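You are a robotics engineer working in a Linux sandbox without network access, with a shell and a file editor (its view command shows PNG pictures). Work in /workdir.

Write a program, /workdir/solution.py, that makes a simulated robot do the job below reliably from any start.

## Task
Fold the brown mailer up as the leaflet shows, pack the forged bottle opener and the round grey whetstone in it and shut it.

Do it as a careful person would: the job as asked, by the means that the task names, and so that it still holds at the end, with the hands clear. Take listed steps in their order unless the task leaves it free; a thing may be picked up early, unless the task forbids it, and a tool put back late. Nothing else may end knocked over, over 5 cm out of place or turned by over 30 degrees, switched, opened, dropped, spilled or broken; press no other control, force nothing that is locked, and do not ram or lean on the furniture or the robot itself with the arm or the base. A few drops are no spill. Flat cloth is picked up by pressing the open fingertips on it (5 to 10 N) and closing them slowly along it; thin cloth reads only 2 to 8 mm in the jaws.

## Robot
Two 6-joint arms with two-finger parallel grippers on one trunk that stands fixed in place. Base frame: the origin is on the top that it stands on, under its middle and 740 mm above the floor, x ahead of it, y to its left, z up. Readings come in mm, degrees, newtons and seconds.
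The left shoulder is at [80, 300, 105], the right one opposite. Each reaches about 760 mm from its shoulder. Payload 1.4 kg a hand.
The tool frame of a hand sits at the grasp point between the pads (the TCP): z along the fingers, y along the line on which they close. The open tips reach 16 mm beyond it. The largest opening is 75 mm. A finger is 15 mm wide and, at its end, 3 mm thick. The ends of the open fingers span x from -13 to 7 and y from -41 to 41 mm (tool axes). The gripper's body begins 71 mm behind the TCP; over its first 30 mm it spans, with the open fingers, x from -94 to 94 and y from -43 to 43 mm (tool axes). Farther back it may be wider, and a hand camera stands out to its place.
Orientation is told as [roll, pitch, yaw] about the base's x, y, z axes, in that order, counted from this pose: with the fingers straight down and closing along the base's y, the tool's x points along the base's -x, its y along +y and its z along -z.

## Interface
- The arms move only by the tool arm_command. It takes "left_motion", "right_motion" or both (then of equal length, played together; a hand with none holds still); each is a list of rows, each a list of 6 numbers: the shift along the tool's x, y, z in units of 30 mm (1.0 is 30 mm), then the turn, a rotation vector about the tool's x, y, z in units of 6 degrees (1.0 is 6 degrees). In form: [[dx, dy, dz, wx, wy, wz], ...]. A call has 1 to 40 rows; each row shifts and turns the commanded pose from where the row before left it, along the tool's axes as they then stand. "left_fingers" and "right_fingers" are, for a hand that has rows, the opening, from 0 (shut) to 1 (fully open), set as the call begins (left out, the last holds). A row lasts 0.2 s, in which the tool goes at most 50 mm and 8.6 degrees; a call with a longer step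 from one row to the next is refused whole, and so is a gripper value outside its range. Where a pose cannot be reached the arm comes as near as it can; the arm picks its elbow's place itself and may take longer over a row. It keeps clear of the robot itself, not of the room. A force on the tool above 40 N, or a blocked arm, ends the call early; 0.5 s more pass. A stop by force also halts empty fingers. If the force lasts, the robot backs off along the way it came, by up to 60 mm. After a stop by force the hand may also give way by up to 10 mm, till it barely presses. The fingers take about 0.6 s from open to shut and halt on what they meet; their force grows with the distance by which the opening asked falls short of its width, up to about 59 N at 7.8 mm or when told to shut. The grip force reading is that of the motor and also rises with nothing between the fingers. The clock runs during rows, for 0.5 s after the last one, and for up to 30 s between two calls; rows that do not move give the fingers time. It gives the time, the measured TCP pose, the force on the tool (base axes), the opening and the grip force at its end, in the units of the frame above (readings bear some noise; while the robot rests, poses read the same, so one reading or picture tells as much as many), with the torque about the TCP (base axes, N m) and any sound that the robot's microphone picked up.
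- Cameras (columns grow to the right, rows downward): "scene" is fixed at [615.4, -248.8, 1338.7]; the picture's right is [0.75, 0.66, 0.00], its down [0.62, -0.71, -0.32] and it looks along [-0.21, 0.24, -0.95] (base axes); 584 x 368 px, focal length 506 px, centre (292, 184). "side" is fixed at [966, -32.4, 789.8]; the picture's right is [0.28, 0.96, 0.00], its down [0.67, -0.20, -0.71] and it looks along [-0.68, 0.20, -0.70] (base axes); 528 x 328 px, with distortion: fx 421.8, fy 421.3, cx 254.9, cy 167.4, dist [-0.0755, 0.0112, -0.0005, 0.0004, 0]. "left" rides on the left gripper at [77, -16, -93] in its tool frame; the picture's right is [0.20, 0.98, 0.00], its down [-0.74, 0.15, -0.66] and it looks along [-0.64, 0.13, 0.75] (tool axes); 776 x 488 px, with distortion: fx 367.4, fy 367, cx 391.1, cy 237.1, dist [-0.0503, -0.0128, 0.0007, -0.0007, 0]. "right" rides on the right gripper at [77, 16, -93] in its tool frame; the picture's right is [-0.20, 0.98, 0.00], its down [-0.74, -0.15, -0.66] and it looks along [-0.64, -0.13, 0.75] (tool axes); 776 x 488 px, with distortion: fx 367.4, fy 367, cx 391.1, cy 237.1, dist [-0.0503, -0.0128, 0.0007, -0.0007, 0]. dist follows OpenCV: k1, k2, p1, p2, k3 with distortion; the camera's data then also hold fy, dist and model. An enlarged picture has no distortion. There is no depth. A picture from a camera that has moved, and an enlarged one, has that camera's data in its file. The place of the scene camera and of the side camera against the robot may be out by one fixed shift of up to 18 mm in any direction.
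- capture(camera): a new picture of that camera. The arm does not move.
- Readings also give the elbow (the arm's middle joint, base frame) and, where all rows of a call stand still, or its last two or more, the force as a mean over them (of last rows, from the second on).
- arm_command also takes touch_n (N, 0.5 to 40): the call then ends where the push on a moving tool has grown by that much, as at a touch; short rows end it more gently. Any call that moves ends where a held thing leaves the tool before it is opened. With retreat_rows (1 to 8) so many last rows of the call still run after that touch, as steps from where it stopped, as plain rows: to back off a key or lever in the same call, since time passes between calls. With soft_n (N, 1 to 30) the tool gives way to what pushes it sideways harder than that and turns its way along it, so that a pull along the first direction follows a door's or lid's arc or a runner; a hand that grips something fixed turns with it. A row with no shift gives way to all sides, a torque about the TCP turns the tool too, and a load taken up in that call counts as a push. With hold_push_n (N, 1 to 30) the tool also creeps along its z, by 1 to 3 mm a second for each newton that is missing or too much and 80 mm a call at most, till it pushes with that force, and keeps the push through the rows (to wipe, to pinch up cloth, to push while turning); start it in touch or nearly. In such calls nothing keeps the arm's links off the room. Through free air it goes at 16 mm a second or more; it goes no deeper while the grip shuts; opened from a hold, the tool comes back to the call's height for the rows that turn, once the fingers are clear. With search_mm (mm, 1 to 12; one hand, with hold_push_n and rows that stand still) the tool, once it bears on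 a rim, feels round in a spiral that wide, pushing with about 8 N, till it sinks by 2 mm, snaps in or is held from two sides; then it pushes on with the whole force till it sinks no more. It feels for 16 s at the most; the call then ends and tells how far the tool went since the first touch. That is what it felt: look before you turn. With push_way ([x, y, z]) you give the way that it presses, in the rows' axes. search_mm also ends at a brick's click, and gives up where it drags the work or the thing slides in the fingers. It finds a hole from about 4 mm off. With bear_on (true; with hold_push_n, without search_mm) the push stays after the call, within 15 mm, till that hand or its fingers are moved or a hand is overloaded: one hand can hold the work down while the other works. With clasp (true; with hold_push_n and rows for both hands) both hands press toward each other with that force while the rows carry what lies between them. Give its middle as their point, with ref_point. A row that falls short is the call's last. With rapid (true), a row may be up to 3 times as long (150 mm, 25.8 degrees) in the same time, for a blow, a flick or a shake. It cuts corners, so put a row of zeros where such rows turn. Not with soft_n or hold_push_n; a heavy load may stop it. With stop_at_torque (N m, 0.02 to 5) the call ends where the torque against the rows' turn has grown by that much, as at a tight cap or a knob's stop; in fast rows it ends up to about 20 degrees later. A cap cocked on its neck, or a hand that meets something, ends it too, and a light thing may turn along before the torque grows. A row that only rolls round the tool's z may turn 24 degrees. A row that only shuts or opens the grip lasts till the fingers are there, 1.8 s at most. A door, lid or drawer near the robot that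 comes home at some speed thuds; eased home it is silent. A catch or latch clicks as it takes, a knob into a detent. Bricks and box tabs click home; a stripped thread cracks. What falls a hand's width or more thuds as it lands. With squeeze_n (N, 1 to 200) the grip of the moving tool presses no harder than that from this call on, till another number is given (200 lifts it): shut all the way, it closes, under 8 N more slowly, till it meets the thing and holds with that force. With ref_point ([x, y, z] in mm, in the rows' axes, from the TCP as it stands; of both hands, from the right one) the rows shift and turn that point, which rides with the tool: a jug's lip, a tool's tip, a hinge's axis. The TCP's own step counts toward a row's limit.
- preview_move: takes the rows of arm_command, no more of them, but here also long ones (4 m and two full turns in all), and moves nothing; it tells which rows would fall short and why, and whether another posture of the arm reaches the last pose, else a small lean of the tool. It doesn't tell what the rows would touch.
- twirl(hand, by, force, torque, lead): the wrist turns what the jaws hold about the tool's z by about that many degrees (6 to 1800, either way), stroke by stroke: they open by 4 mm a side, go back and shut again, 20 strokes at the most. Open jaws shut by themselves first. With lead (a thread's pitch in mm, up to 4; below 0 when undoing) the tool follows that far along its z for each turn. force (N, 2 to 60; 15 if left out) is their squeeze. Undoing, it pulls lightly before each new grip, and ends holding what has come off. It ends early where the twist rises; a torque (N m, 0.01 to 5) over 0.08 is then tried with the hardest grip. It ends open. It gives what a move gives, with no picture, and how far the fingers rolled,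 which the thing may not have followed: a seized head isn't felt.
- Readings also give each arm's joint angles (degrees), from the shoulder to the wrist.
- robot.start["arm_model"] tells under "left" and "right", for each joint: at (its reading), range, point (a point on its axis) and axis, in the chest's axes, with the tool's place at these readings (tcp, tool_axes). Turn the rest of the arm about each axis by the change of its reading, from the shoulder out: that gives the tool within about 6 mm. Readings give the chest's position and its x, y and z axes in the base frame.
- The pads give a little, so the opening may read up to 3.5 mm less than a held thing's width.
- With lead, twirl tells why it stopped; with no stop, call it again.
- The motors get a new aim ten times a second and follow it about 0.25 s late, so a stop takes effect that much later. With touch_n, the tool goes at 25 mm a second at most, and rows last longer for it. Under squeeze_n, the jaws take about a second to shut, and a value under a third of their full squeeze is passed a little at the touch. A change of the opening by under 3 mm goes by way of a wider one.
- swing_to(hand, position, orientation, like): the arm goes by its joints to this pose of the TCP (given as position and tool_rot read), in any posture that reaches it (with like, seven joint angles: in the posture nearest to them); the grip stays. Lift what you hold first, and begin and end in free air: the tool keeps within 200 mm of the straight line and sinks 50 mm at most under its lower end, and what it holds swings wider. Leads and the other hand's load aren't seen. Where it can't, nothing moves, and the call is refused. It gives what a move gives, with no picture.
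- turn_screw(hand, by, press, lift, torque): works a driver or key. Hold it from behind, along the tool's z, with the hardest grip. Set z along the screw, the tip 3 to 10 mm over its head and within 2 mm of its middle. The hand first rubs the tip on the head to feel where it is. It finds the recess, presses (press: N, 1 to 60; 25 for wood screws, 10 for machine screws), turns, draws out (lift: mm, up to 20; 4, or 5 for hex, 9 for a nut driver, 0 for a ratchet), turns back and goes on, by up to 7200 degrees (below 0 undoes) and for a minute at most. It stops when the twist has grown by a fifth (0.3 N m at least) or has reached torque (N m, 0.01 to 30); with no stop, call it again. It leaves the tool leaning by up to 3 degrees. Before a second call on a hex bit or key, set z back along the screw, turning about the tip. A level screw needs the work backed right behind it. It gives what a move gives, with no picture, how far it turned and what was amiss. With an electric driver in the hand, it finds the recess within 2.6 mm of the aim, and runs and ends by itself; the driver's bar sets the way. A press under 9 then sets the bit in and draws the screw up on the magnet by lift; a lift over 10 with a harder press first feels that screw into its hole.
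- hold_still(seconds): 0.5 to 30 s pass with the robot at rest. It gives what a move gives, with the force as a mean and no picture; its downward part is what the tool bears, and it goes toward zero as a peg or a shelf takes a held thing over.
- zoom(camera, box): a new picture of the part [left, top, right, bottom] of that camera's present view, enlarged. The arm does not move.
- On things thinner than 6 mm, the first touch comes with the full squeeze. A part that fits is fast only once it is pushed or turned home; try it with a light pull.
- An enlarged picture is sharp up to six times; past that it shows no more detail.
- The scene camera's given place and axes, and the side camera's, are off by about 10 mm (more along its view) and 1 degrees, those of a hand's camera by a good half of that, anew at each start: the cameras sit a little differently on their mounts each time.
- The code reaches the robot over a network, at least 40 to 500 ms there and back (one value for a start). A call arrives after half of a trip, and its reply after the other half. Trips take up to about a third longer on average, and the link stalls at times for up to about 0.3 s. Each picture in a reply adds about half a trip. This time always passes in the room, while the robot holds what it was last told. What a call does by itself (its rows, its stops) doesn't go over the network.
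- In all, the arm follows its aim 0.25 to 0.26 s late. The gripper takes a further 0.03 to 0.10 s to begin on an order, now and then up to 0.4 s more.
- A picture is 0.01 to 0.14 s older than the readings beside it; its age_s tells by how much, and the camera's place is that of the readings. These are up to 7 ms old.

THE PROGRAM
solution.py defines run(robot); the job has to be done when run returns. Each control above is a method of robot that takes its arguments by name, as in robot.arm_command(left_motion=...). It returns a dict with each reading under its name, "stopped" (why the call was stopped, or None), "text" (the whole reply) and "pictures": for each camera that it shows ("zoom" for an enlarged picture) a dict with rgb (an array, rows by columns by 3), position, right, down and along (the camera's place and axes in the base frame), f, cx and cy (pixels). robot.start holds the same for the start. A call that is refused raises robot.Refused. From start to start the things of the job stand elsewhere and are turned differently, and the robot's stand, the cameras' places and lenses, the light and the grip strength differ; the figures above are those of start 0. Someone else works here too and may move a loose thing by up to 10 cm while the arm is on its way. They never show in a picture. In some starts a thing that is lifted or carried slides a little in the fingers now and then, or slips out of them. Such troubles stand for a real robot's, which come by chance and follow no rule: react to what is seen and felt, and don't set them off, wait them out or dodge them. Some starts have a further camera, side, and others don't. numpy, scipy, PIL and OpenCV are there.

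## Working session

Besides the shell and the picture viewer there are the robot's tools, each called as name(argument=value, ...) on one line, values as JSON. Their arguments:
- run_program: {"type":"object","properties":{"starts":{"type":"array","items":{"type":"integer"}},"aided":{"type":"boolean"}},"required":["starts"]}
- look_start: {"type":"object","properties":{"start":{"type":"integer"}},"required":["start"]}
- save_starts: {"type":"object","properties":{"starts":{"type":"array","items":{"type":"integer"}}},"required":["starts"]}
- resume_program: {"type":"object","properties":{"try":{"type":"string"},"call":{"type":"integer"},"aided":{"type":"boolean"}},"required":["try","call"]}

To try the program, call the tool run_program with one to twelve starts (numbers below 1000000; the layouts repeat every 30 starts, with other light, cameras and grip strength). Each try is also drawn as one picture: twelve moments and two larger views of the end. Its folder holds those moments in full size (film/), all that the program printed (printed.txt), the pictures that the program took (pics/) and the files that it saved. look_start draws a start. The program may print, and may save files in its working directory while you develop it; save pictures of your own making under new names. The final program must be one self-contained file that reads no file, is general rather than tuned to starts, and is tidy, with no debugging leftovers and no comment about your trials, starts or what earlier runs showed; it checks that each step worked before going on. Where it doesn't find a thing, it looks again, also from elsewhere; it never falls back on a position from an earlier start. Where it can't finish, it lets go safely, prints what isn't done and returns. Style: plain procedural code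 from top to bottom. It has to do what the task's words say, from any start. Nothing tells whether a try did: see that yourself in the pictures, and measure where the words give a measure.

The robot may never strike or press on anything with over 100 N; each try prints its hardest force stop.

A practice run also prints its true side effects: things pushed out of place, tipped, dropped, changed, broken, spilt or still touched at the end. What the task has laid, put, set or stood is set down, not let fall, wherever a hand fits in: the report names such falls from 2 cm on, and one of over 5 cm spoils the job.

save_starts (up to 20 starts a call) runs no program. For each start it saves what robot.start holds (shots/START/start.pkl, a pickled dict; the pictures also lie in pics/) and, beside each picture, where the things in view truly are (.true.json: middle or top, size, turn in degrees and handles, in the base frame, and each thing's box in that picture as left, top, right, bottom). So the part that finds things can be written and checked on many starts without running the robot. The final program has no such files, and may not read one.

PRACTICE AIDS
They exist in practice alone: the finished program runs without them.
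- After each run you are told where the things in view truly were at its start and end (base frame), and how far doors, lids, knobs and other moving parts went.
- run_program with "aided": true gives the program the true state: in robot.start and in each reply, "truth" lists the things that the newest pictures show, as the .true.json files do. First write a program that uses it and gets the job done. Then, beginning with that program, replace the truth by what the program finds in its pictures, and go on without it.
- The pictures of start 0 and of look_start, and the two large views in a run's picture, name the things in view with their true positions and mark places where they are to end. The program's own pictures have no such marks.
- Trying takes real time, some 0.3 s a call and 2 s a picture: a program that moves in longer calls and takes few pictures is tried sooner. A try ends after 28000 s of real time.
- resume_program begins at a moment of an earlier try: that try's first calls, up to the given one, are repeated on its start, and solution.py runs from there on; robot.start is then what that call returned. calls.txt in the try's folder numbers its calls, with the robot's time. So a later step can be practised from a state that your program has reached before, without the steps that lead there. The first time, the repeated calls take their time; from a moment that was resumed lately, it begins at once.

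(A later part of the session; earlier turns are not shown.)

View /workdir/runs/061_start2/film.png

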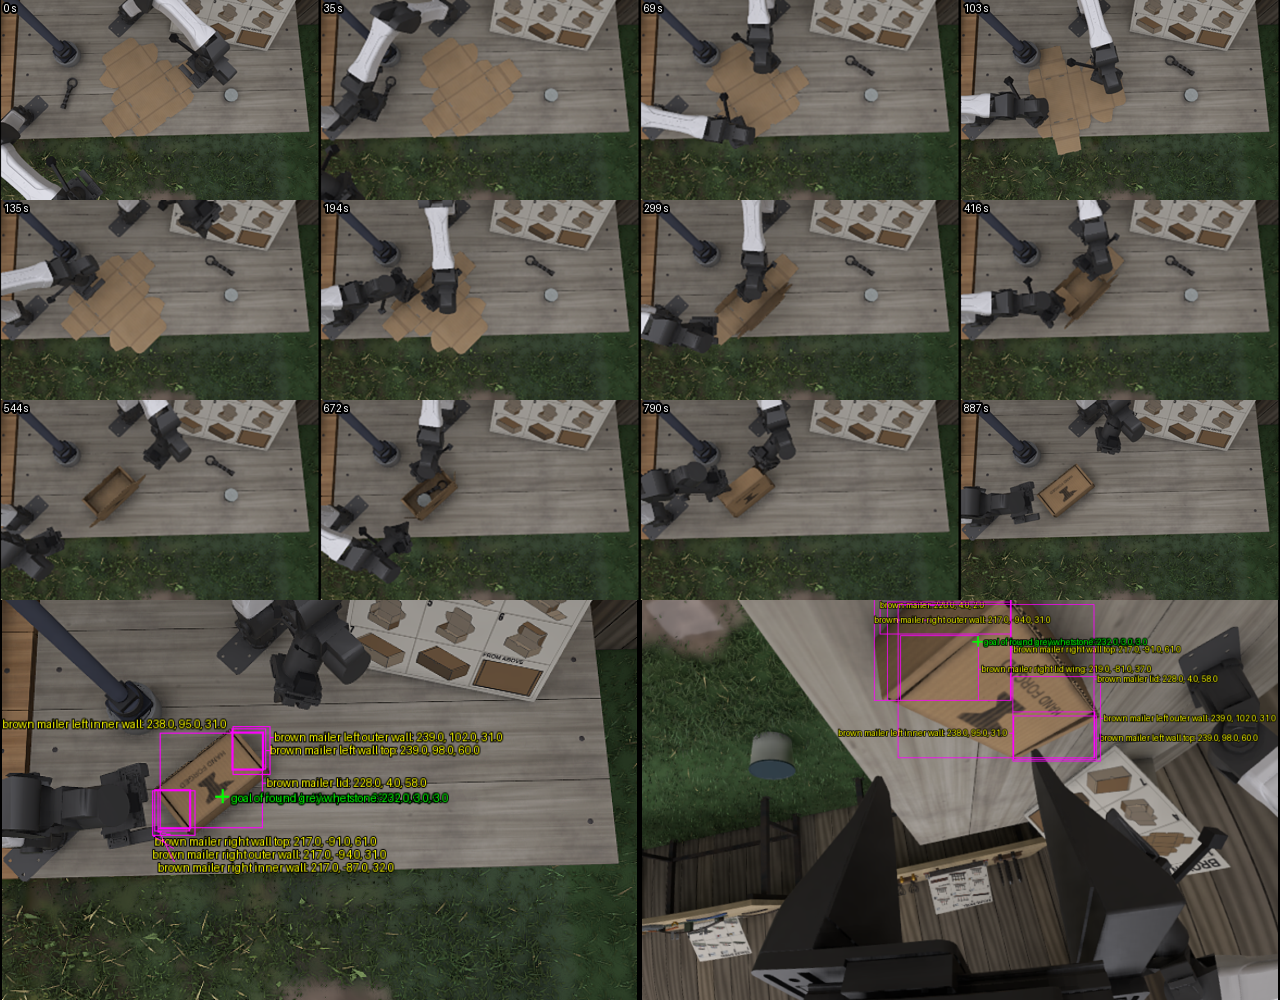

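```bash
cd /workdir; wc -l dev/*.py; cat dev/arm.py
```

```text
    12 dev/an.py
   244 dev/arm.py
    28 dev/build.py
   406 dev/carry.py
    34 dev/clear.py
    54 dev/dbg.py
    29 dev/dry.py
    22 dev/e1.py
    16 dev/e10.py
     4 dev/e11.py
     7 dev/e12.py
    15 dev/e13.py
    45 dev/e14.py
    26 dev/e15.py
     6 dev/e16.py
     5 dev/e17.py
    20 dev/e18.py
    11 dev/e19.py
    17 dev/e2.py
     6 dev/e20.py
    22 dev/e21.py
    22 dev/e22.py
    11 dev/e23.py
     4 dev/e24.py
    10 dev/e25.py
    17 dev/e26.py
    15 dev/e27.py
     6 dev/e28.py
    32 dev/e29.py
    17 dev/e3.py
     6 dev/e30.py
     5 dev/e31.py
     2 dev/e32.py
    30 dev/e4.py
    15 dev/e5.py
    13 dev/e6.py
    16 dev/e7.py
    21 dev/e8.py
    17 dev/e9.py
   136 dev/find.py
   130 dev/fit.py
   100 dev/fit_old.py
   272 dev/fold.py
    43 dev/ft.py
   233 dev/job.py
    24 dev/kin.py
    98 dev/lib0.py
    54 dev/main.py
   134 dev/model.py
   133 dev/model_old.py
    37 dev/opt.py
   160 dev/pack.py
    12 dev/rep.py
   136 dev/see.py
    20 dev/selfc.py
    48 dev/selffit.py
     9 dev/sheet.py
   160 dev/sim.py
    27 dev/util.py
    24 dev/vt.py
     8 dev/where.py
  3286 total


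# The arms: joint ranges, stiffness (N mm per radian) and link lengths.
SIDE = {"left": 1, "right": -1}
RANGE = np.array([[-148, 173], [-88, 118], [2, 175], [-88, 88], [2, 178], [-118, 118]], float)
STIFFNESS = np.array([80, 80, 80, 10, 10, 10]) * 1e3
UPPER, FORE, FORE_BEND, WRIST, TOOL = 264.0, 252.24, np.radians(13.76), 74.0, np.array([44.1, 0, 165.9])
UP, TIP = np.array([0, 0, 1.0]), np.array([0, 0, 16.0])
FINGER = [(16, -5, 5, 0, 2.5), (0, -13, 7, 0, 4.5), (-10, -24, 7, 0, 6.5), (-20, -35, 7, 0, 10),
          (-35, -52, 8, 0, 16.5), (-57, -85, 10, 0, 26)]
state = {}


def about(i, angle):
    """Rotation about the x, y or z axis, in radians."""
    m, j, k = np.eye(3), (i + 1) % 3, (i + 2) % 3
    m[j, j] = m[k, k] = np.cos(angle)
    m[k, j], m[j, k] = np.sin(angle), -np.sin(angle)
    return m


def turn_of(matrix):
    """Rotation vector in degrees."""
    return np.degrees(Rotation.from_matrix(matrix).as_rotvec())


def forward(hand, joints):
    """Place and axes of the TCP."""
    s, q = SIDE[hand], np.radians(joints)
    a, b, c = q[1], q[1] + q[2] - FORE_BEND, q[1] + q[2] + q[3]
    swing = about(2, -s * q[0])
    wrist = swing @ [20 + UPPER * np.sin(a) + FORE * np.sin(b) + WRIST * np.sin(c), 0,
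                     UPPER * np.cos(a) + FORE * np.cos(b) + WRIST * np.cos(c)] + [60, 300 * s, 105]
    axes = swing @ about(1, c) @ about(0, -s * (q[4] - np.pi / 2)) @ about(2, -s * q[5])
    return wrist + axes @ TOOL, axes


def inverse(hand, place, axes):
    """Joint angles for a pose of the TCP, and by how much they stay within reach."""
    s = SIDE[hand]
    w = place - axes @ TOOL - [60, 300 * s, 105]
    swing = np.arctan2(w[1], w[0])
    m = about(2, -swing) @ axes
    pitch = np.arctan2(m[0, 2], m[2, 2]) % (2 * np.pi)
    r, z = np.hypot(w[0], w[1]) - 20 - WRIST * np.sin(pitch), w[2] - WRIST * np.cos(pitch)
    bend = np.arccos(np.clip((r * r + z * z - UPPER ** 2 - FORE ** 2) / (2 * UPPER * FORE), -1, 1))
    lift = np.arctan2(r, z) - np.arctan2(FORE * np.sin(bend), UPPER + FORE * np.cos(bend))
    q = np.degrees([-s * swing, lift, bend + FORE_BEND, pitch - lift - bend - FORE_BEND,
                    np.pi / 2 - s * np.arcsin(np.clip(-m[1, 2], -1, 1)), -s * np.arctan2(m[1, 0], m[1, 1])])
    return q, min(np.min(q - RANGE[:, 0]), np.min(RANGE[:, 1] - q), UPPER + FORE - np.hypot(r, z))


def jacobian(hand, joints, point):
    """Shift of a point of the tool (mm) and the tool's turn (degrees) for one degree of each joint."""
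    place, axes = forward(hand, joints)
    columns = []
    for step in np.eye(6) * 0.01:
        p, r = forward(hand, joints + step)
        d = r @ axes.T
        columns.append(np.r_[p + r @ point - place - axes @ point, np.degrees([d[2, 1], d[0, 2], d[1, 0]])] / 0.01)
    return np.array(columns).T


def call(name, **arguments):
    """One call to the robot; keeps the newest readings."""
    reply = getattr(state["robot"], name)(**arguments)
    if "left_position" in reply:
        state["reply"] = reply
    return reply


def joints_read(hand):
    return np.delete(np.array(state["reply"][hand + "_joint angles"], float), 2)


def joints_now(hand):
    """The joint readings, refined by the pose reading."""
    reply = state["reply"]
    axes = Rotation.from_euler("xyz", reply[hand + "_tool_rot"], degrees=True).as_matrix() @ np.diag([-1.0, 1, -1])
    q = joints_read(hand)
    p, r = forward(hand, q)
    slope = jacobian(hand, q, np.zeros(3))
    miss = np.r_[reply[hand + "_position"] - p, turn_of(axes @ r.T)]
    weight = np.diag([1, 1, 1, 4, 4, 4]) / 0.3 ** 2
    return q + np.linalg.solve(slope.T @ weight @ slope + np.eye(6) / 0.12 ** 2, slope.T @ weight @ miss)


def offsets(hand):
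    """By how much the true joint angles differ from their readings."""
    return state["belief"][3:9] if hand == "left" else state["belief"][9:15]


def box_frame():
    x, y, yaw = state["belief"][:3]
    return np.array([x, y, 0.0]), spin(UP, yaw)


def width(hand):
    return state["reply"][hand + "_width"]


def hand_pose(hand, point=TIP):
    """Where a point of the tool truly is, and the tool's axes, in the box's frame."""
    p, r = forward(hand, joints_now(hand) + offsets(hand))
    centre, frame = box_frame()
    return frame.T @ (p + r @ point - centre), frame.T @ r


def pose(place, axes, point=TIP, push=(0, 0, 0)):
    """A waypoint in the box's frame: that point of the tool at that place, pushing with that force."""
    return np.array(place, float), axes, np.array(point, float), np.array(push, float)


def pointing(z, x):
    """Tool axes with the fingers along z and the camera's side toward x."""
    z = unit(z)
    x = unit(np.array(x, float) - z * np.dot(x, z))
    return np.stack([x, np.cross(z, x), z], 1)


def solve(hand, waypoint):
    """Joint readings at a waypoint, the extra aim that gives its push, and the room left in reach."""
    place, axes, point, push = waypoint
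    centre, frame = box_frame()
    q, room = inverse(hand, centre + frame @ (place - axes @ point), frame @ axes)
    extra = np.zeros(6)
    if push.any():
        extra = np.degrees(np.degrees(jacobian(hand, q, point)[:3].T @ (frame @ push)) / STIFFNESS)
    q = q - offsets(hand)
    return q, extra, min(room, inverse(hand, *forward(hand, q + extra))[1])


def trace(hand, waypoints, step, turn):
    """Joint goals and extra aims, one for each row, along straight lines through the waypoints."""
    p, r = forward(hand, state["goal"][hand] + offsets(hand))
    centre, frame = box_frame()
    p, r, had, out = frame.T @ (p - centre), frame.T @ r, state["extra"][hand], []
    for place, axes, point, push in waypoints:
        start, rotation = p + r @ point, turn_of(axes @ r.T)
        extra = solve(hand, (place, axes, point, push))[1]
        count = int(np.ceil(max(np.linalg.norm(place - start) / step, np.linalg.norm(rotation) / turn,
                                np.abs(extra - had).max() / 2.5, 1)))
        for t in np.arange(1, count + 1) / count:
            between = Rotation.from_rotvec(np.radians(rotation * t)).as_matrix() @ r
            q, _, room = solve(hand, pose(start + t * (place - start), between, point))
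            if room < 0:
                raise Stuck("the %s arm cannot reach its way" % hand)
            out.append((q, had + t * (extra - had)))
        p, r, had = place - axes @ point, axes, extra
    return out


def take_stock(hand):
    """Takes the measured pose as the commanded one, as the robot does at the start and after a stop."""
    q = joints_now(hand)
    state["goal"][hand], state["aim"][hand] = q, forward(hand, q)
    state["extra"][hand], state["lead"][hand] = np.zeros(6), np.zeros(6)


def play(plans, fingers=None, rest=0, retries=1, **options):
    """Runs joint goals on one or both arms, leading each joint by its friction. After a jolt it goes on once."""
    fingers, count = fingers or {}, max(len(plan) for plan in plans.values())
    aims = {}
    for hand, plan in plans.items():
        plan = plan or [(state["goal"][hand], state["extra"][hand])]
        at, lead, aims[hand] = joints_now(hand), state["lead"][hand], []
        if state["extra"][hand].any():
            at = state["goal"][hand]
        for q, extra in plan + plan[-1:] * (max(count, 1) - len(plan)):
            moving = np.abs(q - at) > 0.1
            lead = np.where(moving, np.sign(q - at), lead)
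            at = np.where(moving, q, at)
            aims[hand].append(np.clip(q + extra + lead * state["slack"][hand] + state["bias"][hand],
                                      RANGE[:, 0] + 0.5, RANGE[:, 1] - 0.5))
        state["goal"][hand], state["extra"][hand], state["lead"][hand] = *plan[-1], lead
    rows = {hand: [] for hand in plans}
    for i in range(max(count, 1)):
        ends = {hand: forward(hand, aims[hand][i]) for hand in plans}
        parts = max(int(max(np.linalg.norm(ends[h][0] - state["aim"][h][0]) / 48,
                            np.linalg.norm(turn_of(state["aim"][h][1].T @ ends[h][1])) / 8.4)) + 1 for h in plans)
        for hand in plans:
            (p, r), (p1, r1) = state["aim"][hand], ends[hand]
            rotation = turn_of(r.T @ r1) / parts
            for _ in range(parts):
                rows[hand].append([float(v) for v in np.r_[r.T @ (p1 - p) / parts / 30, rotation / 6]])
                r = r @ Rotation.from_rotvec(np.radians(rotation)).as_matrix()
            state["aim"][hand] = ends[hand]
    for hand in plans:
        rows[hand] += [[0.0] * 6] * rest
    for first in range(0, len(rows[hand]), 40):
        arguments = {h + "_motion": rows[h][first:first + 40] for h in plans}
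        arguments.update({h + "_fingers": float(np.clip(mm / 75, 0, 1)) for h, mm in fingers.items()})
        reply = call("arm_command", **arguments, **options)
        if reply["stopped"] or "out of reach" in reply["text"]:
            why = reply["stopped"] or "out of reach"
            nearly = all(np.linalg.norm(reply[hand + "_position"] - forward(hand, state["goal"][hand])[0]) < 7 for hand in plans)
            if not reply["stopped"] and nearly:
                for hand in plans:
                    take_stock(hand)
                return
            left_go, jolted = "left the tool" in why, "passed its limit" in why
            plans = {hand: plans.get(hand) or [(state["goal"][hand], state["extra"][hand])] for hand in (SIDE if jolted else plans)}
            for hand in plans:
                take_stock(hand)
            if left_go and state["carrying"]:
                raise Slipped("the %s slipped out of the fingers" % state["carrying"])
            if not left_go and not (jolted and retries):
                raise Stuck("a move was stopped: " + why[:90])
            done = max(min(range(len(plan)), key=lambda i: np.abs(plan[i][0] - state["goal"][hand]).max()) for hand, plan in plans.items())
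            return play({hand: plan[min(done, len(plan) - 1):] for hand, plan in plans.items()}, fingers, rest, retries - jolted, **options)


def move(hand, waypoints, opening=None, step=20, turn=6, rest=0, **options):
    """Moves one hand along straight lines; step and turn are those of a row of 0.2 s."""
    play({hand: trace(hand, waypoints, step, turn)}, None if opening is None else {hand: opening}, rest, **options)


def swing(goals, fingers=None):
    """Moves hands through free air to lists of joint angles."""
    plans = {}
    for hand, stations in goals.items():
        q, plans[hand] = state["goal"][hand], []
        for goal in np.array(stations, float):
            count = int(np.abs((goal - q) / [5, 5, 6, 7, 7, 8]).max()) + 2
            plans[hand] += [(q + (goal - q) * t, np.zeros(6)) for t in np.arange(1, count + 1) / count]
            q = goal
    play(plans, fingers)


def travel(waypoints, fingers=None):
    """Moves hands through free air, joint by joint."""
    goals = {hand: [solve(hand, waypoint) for waypoint in way] for hand, way in waypoints.items()}
    for hand, way in goals.items():
        if min(room for _, _, room in way) < 0:
            raise Stuck("the %s arm cannot reach its goal" % hand)
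    swing({hand: [q for q, _, _ in way] for hand, way in goals.items()}, fingers)


class Stuck(Exception):
    """A step that cannot be done."""


class Slipped(Stuck):
    """A carried thing is no longer in the hand."""
```

```bash
cd /workdir; cat dev/see.py dev/main.py dev/dbg.py dev/e30.py dev/build.py
```

```text
def finger_points(opening, side):
    """Corners of one finger in the tool's frame, section by section."""
    return np.array([[(x, side * (opening / 2 + y), z) for x in (x0, x1) for y in (y0, y1)] for z, x0, x1, y0, y1 in FINGER], float)


def tool_view(hand):
    """A new picture of a hand's camera, with the camera's place in the tool's frame."""
    pic = dict(call("capture", camera=hand)["pictures"][hand])
    s = SIDE[hand]
    u, _, v = np.linalg.svd([[0.2028 * s, 0.9792, 0], [-0.7390, 0.1531 * s, -0.6561], [-0.6425, 0.1331 * s, 0.7547]])
    pic["right"], pic["down"], pic["along"] = u @ v
    pic["position"] = np.array([77.3, -15.7 * s, -93.2])
    return moved(pic, *state["mount"][hand], np.zeros(3))


def find_tip(pic, opening, side):
    """The middle of the last few pixels of a fingertip that is seen against the card."""
    tip, root = project(pic, [[3, side * (opening / 2 + 1.5), 16], [3, side * (opening / 2 + 4.5), -10]])[0]
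    corner, ahead = tip.astype(int) - [60, 40], unit(tip - root)
    part = tint(cv2.GaussianBlur(pic["rgb"], (0, 0), 0.7))[corner[1]:corner[1] + 115, corner[0]:corner[0] + 120]
    warmth = cv2.GaussianBlur(part[..., 0] + part[..., 1] + part[..., 2], (0, 0), 1.0)
    level = (np.percentile(warmth, 3) + np.percentile(warmth, 60)) / 2
    blob = cv2.morphologyEx((warmth < level).astype(np.uint8), cv2.MORPH_OPEN, np.ones((5, 5), np.uint8))
    count, labels, stats, _ = cv2.connectedComponentsWithStats(blob)
    if count < 2:
        return None
    points = np.argwhere(labels == 1 + np.argmax(stats[1:, 4]))[:, ::-1]
    end = points[np.argsort(points @ ahead)[-30:]].mean(0) + corner
    size = 4
    grid = (np.stack(np.meshgrid(*[np.arange(-16 * size, 16 * size + 1) / size] * 2), -1) + end)
    bright = sample(pic["rgb"].astype(np.float32), grid) @ np.array([0.6, 0.4, 0], np.float32)
    bright = cv2.GaussianBlur(bright, (0, 0), 2.0)
    near = np.linalg.norm(grid - end + 7 * ahead, axis=-1) < 3
    dark, light = np.median(bright[near]), np.median(bright[(grid - end) @ ahead > 7])
    if light < 1.25 * dark:
        return None
    blob = cv2.morphologyEx((bright < (dark + light) / 2).astype(np.uint8), cv2.MORPH_OPEN, np.ones((13, 13), np.uint8))
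    labels = cv2.connectedComponents(blob)[1]
    points = grid[labels == np.median(labels[near])]
    return points[np.argsort(points @ ahead)[-70 * size * size:]].mean(0)


def find_mount(hand):
    """Finds how a hand's camera sits, from its open fingertips over the card."""
    state["mount"][hand] = np.eye(3), np.zeros(3)
    pic, opening = tool_view(hand), 75.0
    tips = [find_tip(pic, opening, side) for side in (-1, 1)]
    if tips[0] is None or tips[1] is None:
        return False
    marks = np.array([[TIP_MARK[0], side * (opening / 2 + TIP_MARK[1]), TIP_MARK[2]] for side in (-1, 1)])
    spread, x = np.array([0.4, 0.4, 0.4, 6, 6, 6]), np.zeros(6)

    def mount(x):
        turn = Rotation.from_rotvec(np.radians(x[:3])).as_matrix()
        return turn, x[3:] + pic["position"] - turn @ pic["position"]

    def miss(x):
        return np.r_[(project(moved(pic, *mount(x), np.zeros(3)), marks)[0] - tips).ravel() / 0.5, x / spread]

    fit = least_squares(miss, x)
    state["mount"][hand] = mount(fit.x)
    return np.sum(fit.fun ** 2) < 60


TIP_MARK = (3.3, 1.8, 15.8)


def finger_mask(pic, opening):
    """Where the hand's own fingers are in its picture."""
    mask = np.zeros(pic["rgb"].shape[:2], np.uint8)
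    for side in (-1, 1):
        sections = project(pic, finger_points(opening, side))[0]
        for a, b in zip(sections[:-1], sections[1:]):
            cv2.fillConvexPoly(mask, cv2.convexHull(np.clip(np.r_[a, b], -3000, 3000).astype(np.int32)), 1)
    mask[int(0.8 * len(mask)):] = 1
    return cv2.dilate(mask, np.ones((17, 17), np.uint8))


def doubt(place=0.0, yaw=0.0):
    """Allows that the box has moved by about that much."""
    state["spread"][:3, :3] += np.diag([place, place, yaw]) ** 2


def look(hand, loose=None, reaches=(24, 12, 6, 4, 3), share=0.35):
    """Fits the mailer in a hand's picture; corrects the box's place, the arm's offsets and the loose folds."""
    pic = tool_view(hand)
    block, q = finger_mask(pic, width(hand)), joints_now(hand)
    own = slice(3, 9) if hand == "left" else slice(9, 15)
    change = np.abs(q - state["looked"][hand]).max()
    state["spread"][own, own] += np.eye(6) * (0.1 + 0.01 * min(change, 60)) ** 2
    state["looked"][hand] = q
    tip, axes = hand_pose(hand)
    slope, frame = np.zeros((6, 15)), box_frame()[1]
    arm = jacobian(hand, q + offsets(hand), TIP)
    slope[:3, own], slope[3:, own] = frame.T @ arm[3:], frame.T @ arm[:3]
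    slope[3:, :2], slope[2, 2], slope[3:, 2] = -frame.T[:, :2], -1, -np.radians(np.cross(UP, tip))
    expected = slope @ state["spread"] @ slope.T
    sd = np.sqrt(np.diag(expected))
    fit = fit_view(moved(pic, axes, tip - axes @ TIP, np.zeros(3)), state["folds"], loose or {},
                   2 * sd[:3] + 0.5, 2 * sd[3:] + 1.5, tip, reaches, block)
    if fit is None or fit["good"] < 40 or fit["share"] < share:
        return None
    gain = state["spread"] @ slope.T @ np.linalg.inv(expected + fit["cover"][:6, :6] + np.diag([0.1] * 3 + [0.2] * 3) ** 2)
    state["belief"] += gain @ fit["change"][:6]
    state["spread"] = (np.eye(15) - gain @ slope) @ state["spread"]
    state["folds"] = fit["folds"]
    return fit


def see(hand, loose=None):
    """Looks; where the mailer isn't as expected, looks again with more doubt."""
    fit = look(hand, loose)
    if fit is None:
        doubt(15, 5)
        fit = look(hand, {name: 2 * spread for name, spread in (loose or {}).items()}, WIDE)
    if fit is None:
        raise Stuck("the mailer does not look as it should")
    return fit


def begin(robot):
    state.update(robot=robot, reply=robot.start, belief=np.zeros(15), folds={}, calibrated=set(), things={}, carrying=None,
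                 spread=np.diag([15.0, 15, 2] + [0.7, 1, 1, 2.5, 2.5, 2.5] * 2) ** 2)
    state["shift"] = {camera: np.zeros(3) for camera in ("scene", "side") if camera in robot.start["pictures"]}
    state["not at"] = {OPENER: [], STONE: []}
    for key in ("goal", "aim", "extra", "lead", "slack", "bias", "mount", "looked"):
        state[key] = {}
    for hand in SIDE:
        q = joints_now(hand)
        state["goal"][hand], state["looked"][hand], state["aim"][hand] = q, q, forward(hand, q)
        for key in ("extra", "lead", "bias"):
            state[key][hand] = np.zeros(6)
        state["slack"][hand] = np.array([0.33, 0.75, 0.5, 0.33, 0.5, 0.5])
        state["mount"][hand] = np.eye(3), np.zeros(3)


def raise_walls():
    swing({"left": [ALOFT]})
    prise()
    travel({"left": [porch(-1)], "right": [porch(1)]}, {"left": 0})
    hold(-1, [0, 25, CARD], posed(-1, 34, 12, 0))
    grasp_front()
    raise_back()
    raise_front()
    withdraw(-1, [-20, 0, 70])
    move("right", [porch(1)], step=25, turn=8)


def turn_ears_in():
    for s in HAND:
        hold(-s, [-12 * s, 0, CARD], posed(-s, 32, -4, 0), 16, up=90)
        fold_ears(s)
        withdraw(-s, [-35 * s, 0, 85])


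def centre_tray():
    grasp_wall(-1, 88)
    shift_mailer(-1, 0)
    let_go_wall(-1)
    move("left", [porch(-1)], step=25, turn=8)


def fold_wings():
    crease_wings()
    for s in HAND:
        grasp_wall(-s, 88)
        shift_mailer(-s, 0)
        move(HAND[-s], [on_wall(-s, press=12)])
        fold_wing(s)
        let_go_wall(-s)
        move(HAND[-s], [beside(-s)], step=25, turn=8)


def fold_tuck():
    steady(-1)
    crease_tuck(1)
    withdraw(-1, [-20, 0, 25], end=False)


def prepare():
    clear_bench(survey())


def close_lid():
    shut_lid(1)


STEPS = [prepare, place_mailer, raise_walls, turn_ears_in, close_sides, centre_tray, pack_things, fold_wings, fold_tuck, close_lid]


# ---- development only ----
import builtins, pickle, copy, base64, zlib, time as _time
np.set_printoptions(precision=1, suppress=True, linewidth=220)
_LOG = open('log.txt', 'w'); _D = {'n': 0, 'log': [], 'truth': {}, 'looks': 0}
def print(*a): builtins.print(*a, file=_LOG, flush=True)
def _note(r):
    for t in r.get('truth') or []: _D['truth'][t['name'].replace('brown mailer ', '')] = dict(t, n=_D['n'])
_call = call
def call(name, **a):
    r = _call(name, **a); _D['n'] += 1; _note(r)
    rem = [l for l in r['text'].split('\n') if l and not l.startswith(('stops so far', 'time', 'left_', 'right_', 'chest', 'left joints', 'right joints'))] if name == 'arm_command' else []
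    if rem: print('   REMARK', _D['n'], rem)
    _D['log'].append([_D['n'], name, {k: v for k, v in r.items() if k != 'pictures'}, snap()])
    if len(_D['log']) % 10 == 0: dump()
    return r
def snap(): return copy.deepcopy({k: v for k, v in state.items() if k != 'robot'} | {'reply': {k: v for k, v in state['reply'].items() if k not in ('pictures', 'truth', 'arm_model')}})
def dump(): pickle.dump(_D['log'], open('log.pkl', 'wb'))
TN = {'front wall': 'front', 'back wall': 'back', 'lid': 'lid', 'tuck flap': 'tuck'}
for _s, _t in (('right', '+'), ('left', '-')):
    for _a, _b in (('outer wall', 'outer'), ('wall top', 'top'), ('inner wall', 'inner'), ('front ear', 'front ear'), ('back ear', 'back ear'), ('lid wing', 'wing')):
        TN[_s + ' ' + _a] = _b + _t
def true_folds(): return {TN[k]: t['now'] for k, t in _D['truth'].items() if k in TN}
def true_box(): b = _D['truth']['brown mailer']; return np.array([*b['centre'][:2], b['yaw']])
def say(tag='', *hands):
    out = [tag, '#%d' % _D['n'], 't%.0f' % state['reply']['time']]
    for h in hands:
        p, r = hand_pose(h); out += [h[0].upper(), p.round().astype(int), 'w%.0f' % width(h), 'off', (p - hand_goal(h)).round().astype(int)]
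    if 'brown mailer' in _D['truth']:
        b = _D['truth']['brown mailer']
        out += ['| box', true_box().astype(int), b['centre'][2], b['tilt'], ' '.join('%s%s=%.0f' % ('' if t['n'] == _D['n'] else '~', TN[k].replace('front ear', 'fe').replace('back ear', 'be'), t['now']) for k, t in _D['truth'].items() if k in TN and abs(t['now']) > 0.9)]
    print(*out)
def mark(name): _D['log'][-1][3] = snap(); print('MARK', name, _D['n']); dump()
def restore(robot, blob):
    _D['n'], s, _D['truth'] = pickle.loads(zlib.decompress(base64.b64decode(blob))); state.update(s); state['robot'] = robot
_look = look
def look(hand, *a, **k):
    fit = _look(hand, *a, **k)
    _D['log'][-1][3] = snap()
    if fit is None: print('   look', hand, _D['n'], 'FAILED'); return None
    im = fit['camera']['rgb'][:, :, ::-1].copy()
    for u, g in zip(*fit['marks']): cv2.circle(im, (int(round(u[0] * 16)), int(round(u[1] * 16))), 18, (0, 255, 0) if g else (0, 0, 255), -1, cv2.LINE_AA, 4)
    cv2.putText(im, '%d %s' % (_D['n'], hand), (5, 24), 0, 0.8, (0, 255, 255), 2); cv2.imwrite('fit_%03d.jpg' % _D['n'], im)
    loose = (a[0] if a else k.get('loose')) or {}
    print('   look', hand, _D['n'], 'good', fit['good'], '%.2f' % fit['share'], 'chg', fit['change'][:6], 'box', state['belief'][:3], 'dq', offsets(hand), ' '.join('%s=%.0f(%.0f)' % (n, fit['folds'][n], s) for n, s in zip(loose, fit['sd'][6:])))
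    return fit
def shot(*a, **k): pass
def force(h):
    q = joints_now(h); dq = state['goal'][h] + state['extra'][h] - q
    return box_frame()[1].T @ np.linalg.lstsq(np.degrees(jacobian(h, q, TIP)[:3]).T[:5] / STIFFNESS[:5, None], np.radians(dq)[:5], rcond=None)[0]
def fine(t):
    F = true_folds()
    if 'top' + t in F: print('       ', ' '.join('%s=%.1f' % (k, F[k + t]) for k in ('outer', 'top', 'inner')), 'grip', state['reply'][HAND[1 if t == '+' else -1] + '_grip_force'], state['reply'][HAND[1 if t == '+' else -1] + '_width'])
def things_true():
    return ' '.join('%s %s z%d t%d'%(k[-6:],np.r_[t['centre'][:2],t['yaw']].astype(int),t['centre'][2],t.get('tilt',0)) for k,t in _D['truth'].items() if k[-6:] in('opener','tstone'))
FROM,TO=None,99
def trial():
    for i in range(state.get('step',0) if FROM is None else FROM,min(TO,len(STEPS))):
        STEPS[i](); state['step']=i+1; say('DONE '+STEPS[i].__name__); print('    ',things_true(),state['things']); mark('s%d'%(i+1))
"""build.py EXPERIMENT [RUN:CALL|RUN:MARK ...]: assembles a development solution.py"""
import sys,base64,zlib,os,pickle,glob,re
parts=['model','fit','arm','see']+[p for p in('find','job','fold','carry','pack','main') if os.path.exists(f'/workdir/dev/{p}.py')]+['dbg',sys.argv[1]]
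s=''.join(open(f'/workdir/dev/{p}.py').read() for p in parts); B=[]
for a in sys.argv[2:]:
    r,c=a.split(':')
    for d in sorted(glob.glob(f'/workdir/runs/{int(r):03d}_*' if r.isdigit() else '/workdir/runs/'+r)):
        m=[c] if c.isdigit() else re.findall(r'MARK %s (\d+)'%c,open(d+'/log.txt').read())
        if not m: continue
        L=[l for l in pickle.load(open(d+'/log.pkl','rb')) if l[0]<=int(m[-1])]; T={}
        for l in L:
            for t in l[2].get('truth') or []: T[t['name'].replace('brown mailer ','')]=dict(t,n=l[0])
        R=L[-1][3]['reply']; print(os.path.basename(d),'call',L[-1][0],L[-1][1])
        B.append((list(map(float,[*R['left_elbow'],*R['right_elbow'],*R['left_position'],*R['right_position']])),base64.b64encode(zlib.compress(pickle.dumps((L[-1][0],L[-1][3],T)))).decode()))
s+='\nBLOB=%r\n'%B
s+='''
def run(robot):
    try:
        if BLOB:
            R=robot.start; k=np.r_[R['left_elbow'],R['right_elbow'],R['left_position'],R['right_position']] if 'left_elbow' in R else 0
            restore(robot,min(BLOB,key=lambda b:np.abs(np.array(b[0])-k).sum())[1])
        else: begin(robot); _note(robot.start)
        trial()
    except Exception:
        import traceback; print(traceback.format_exc()[-700:])
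    dump()
'''
open('/workdir/solution.py','w').write(s)
```

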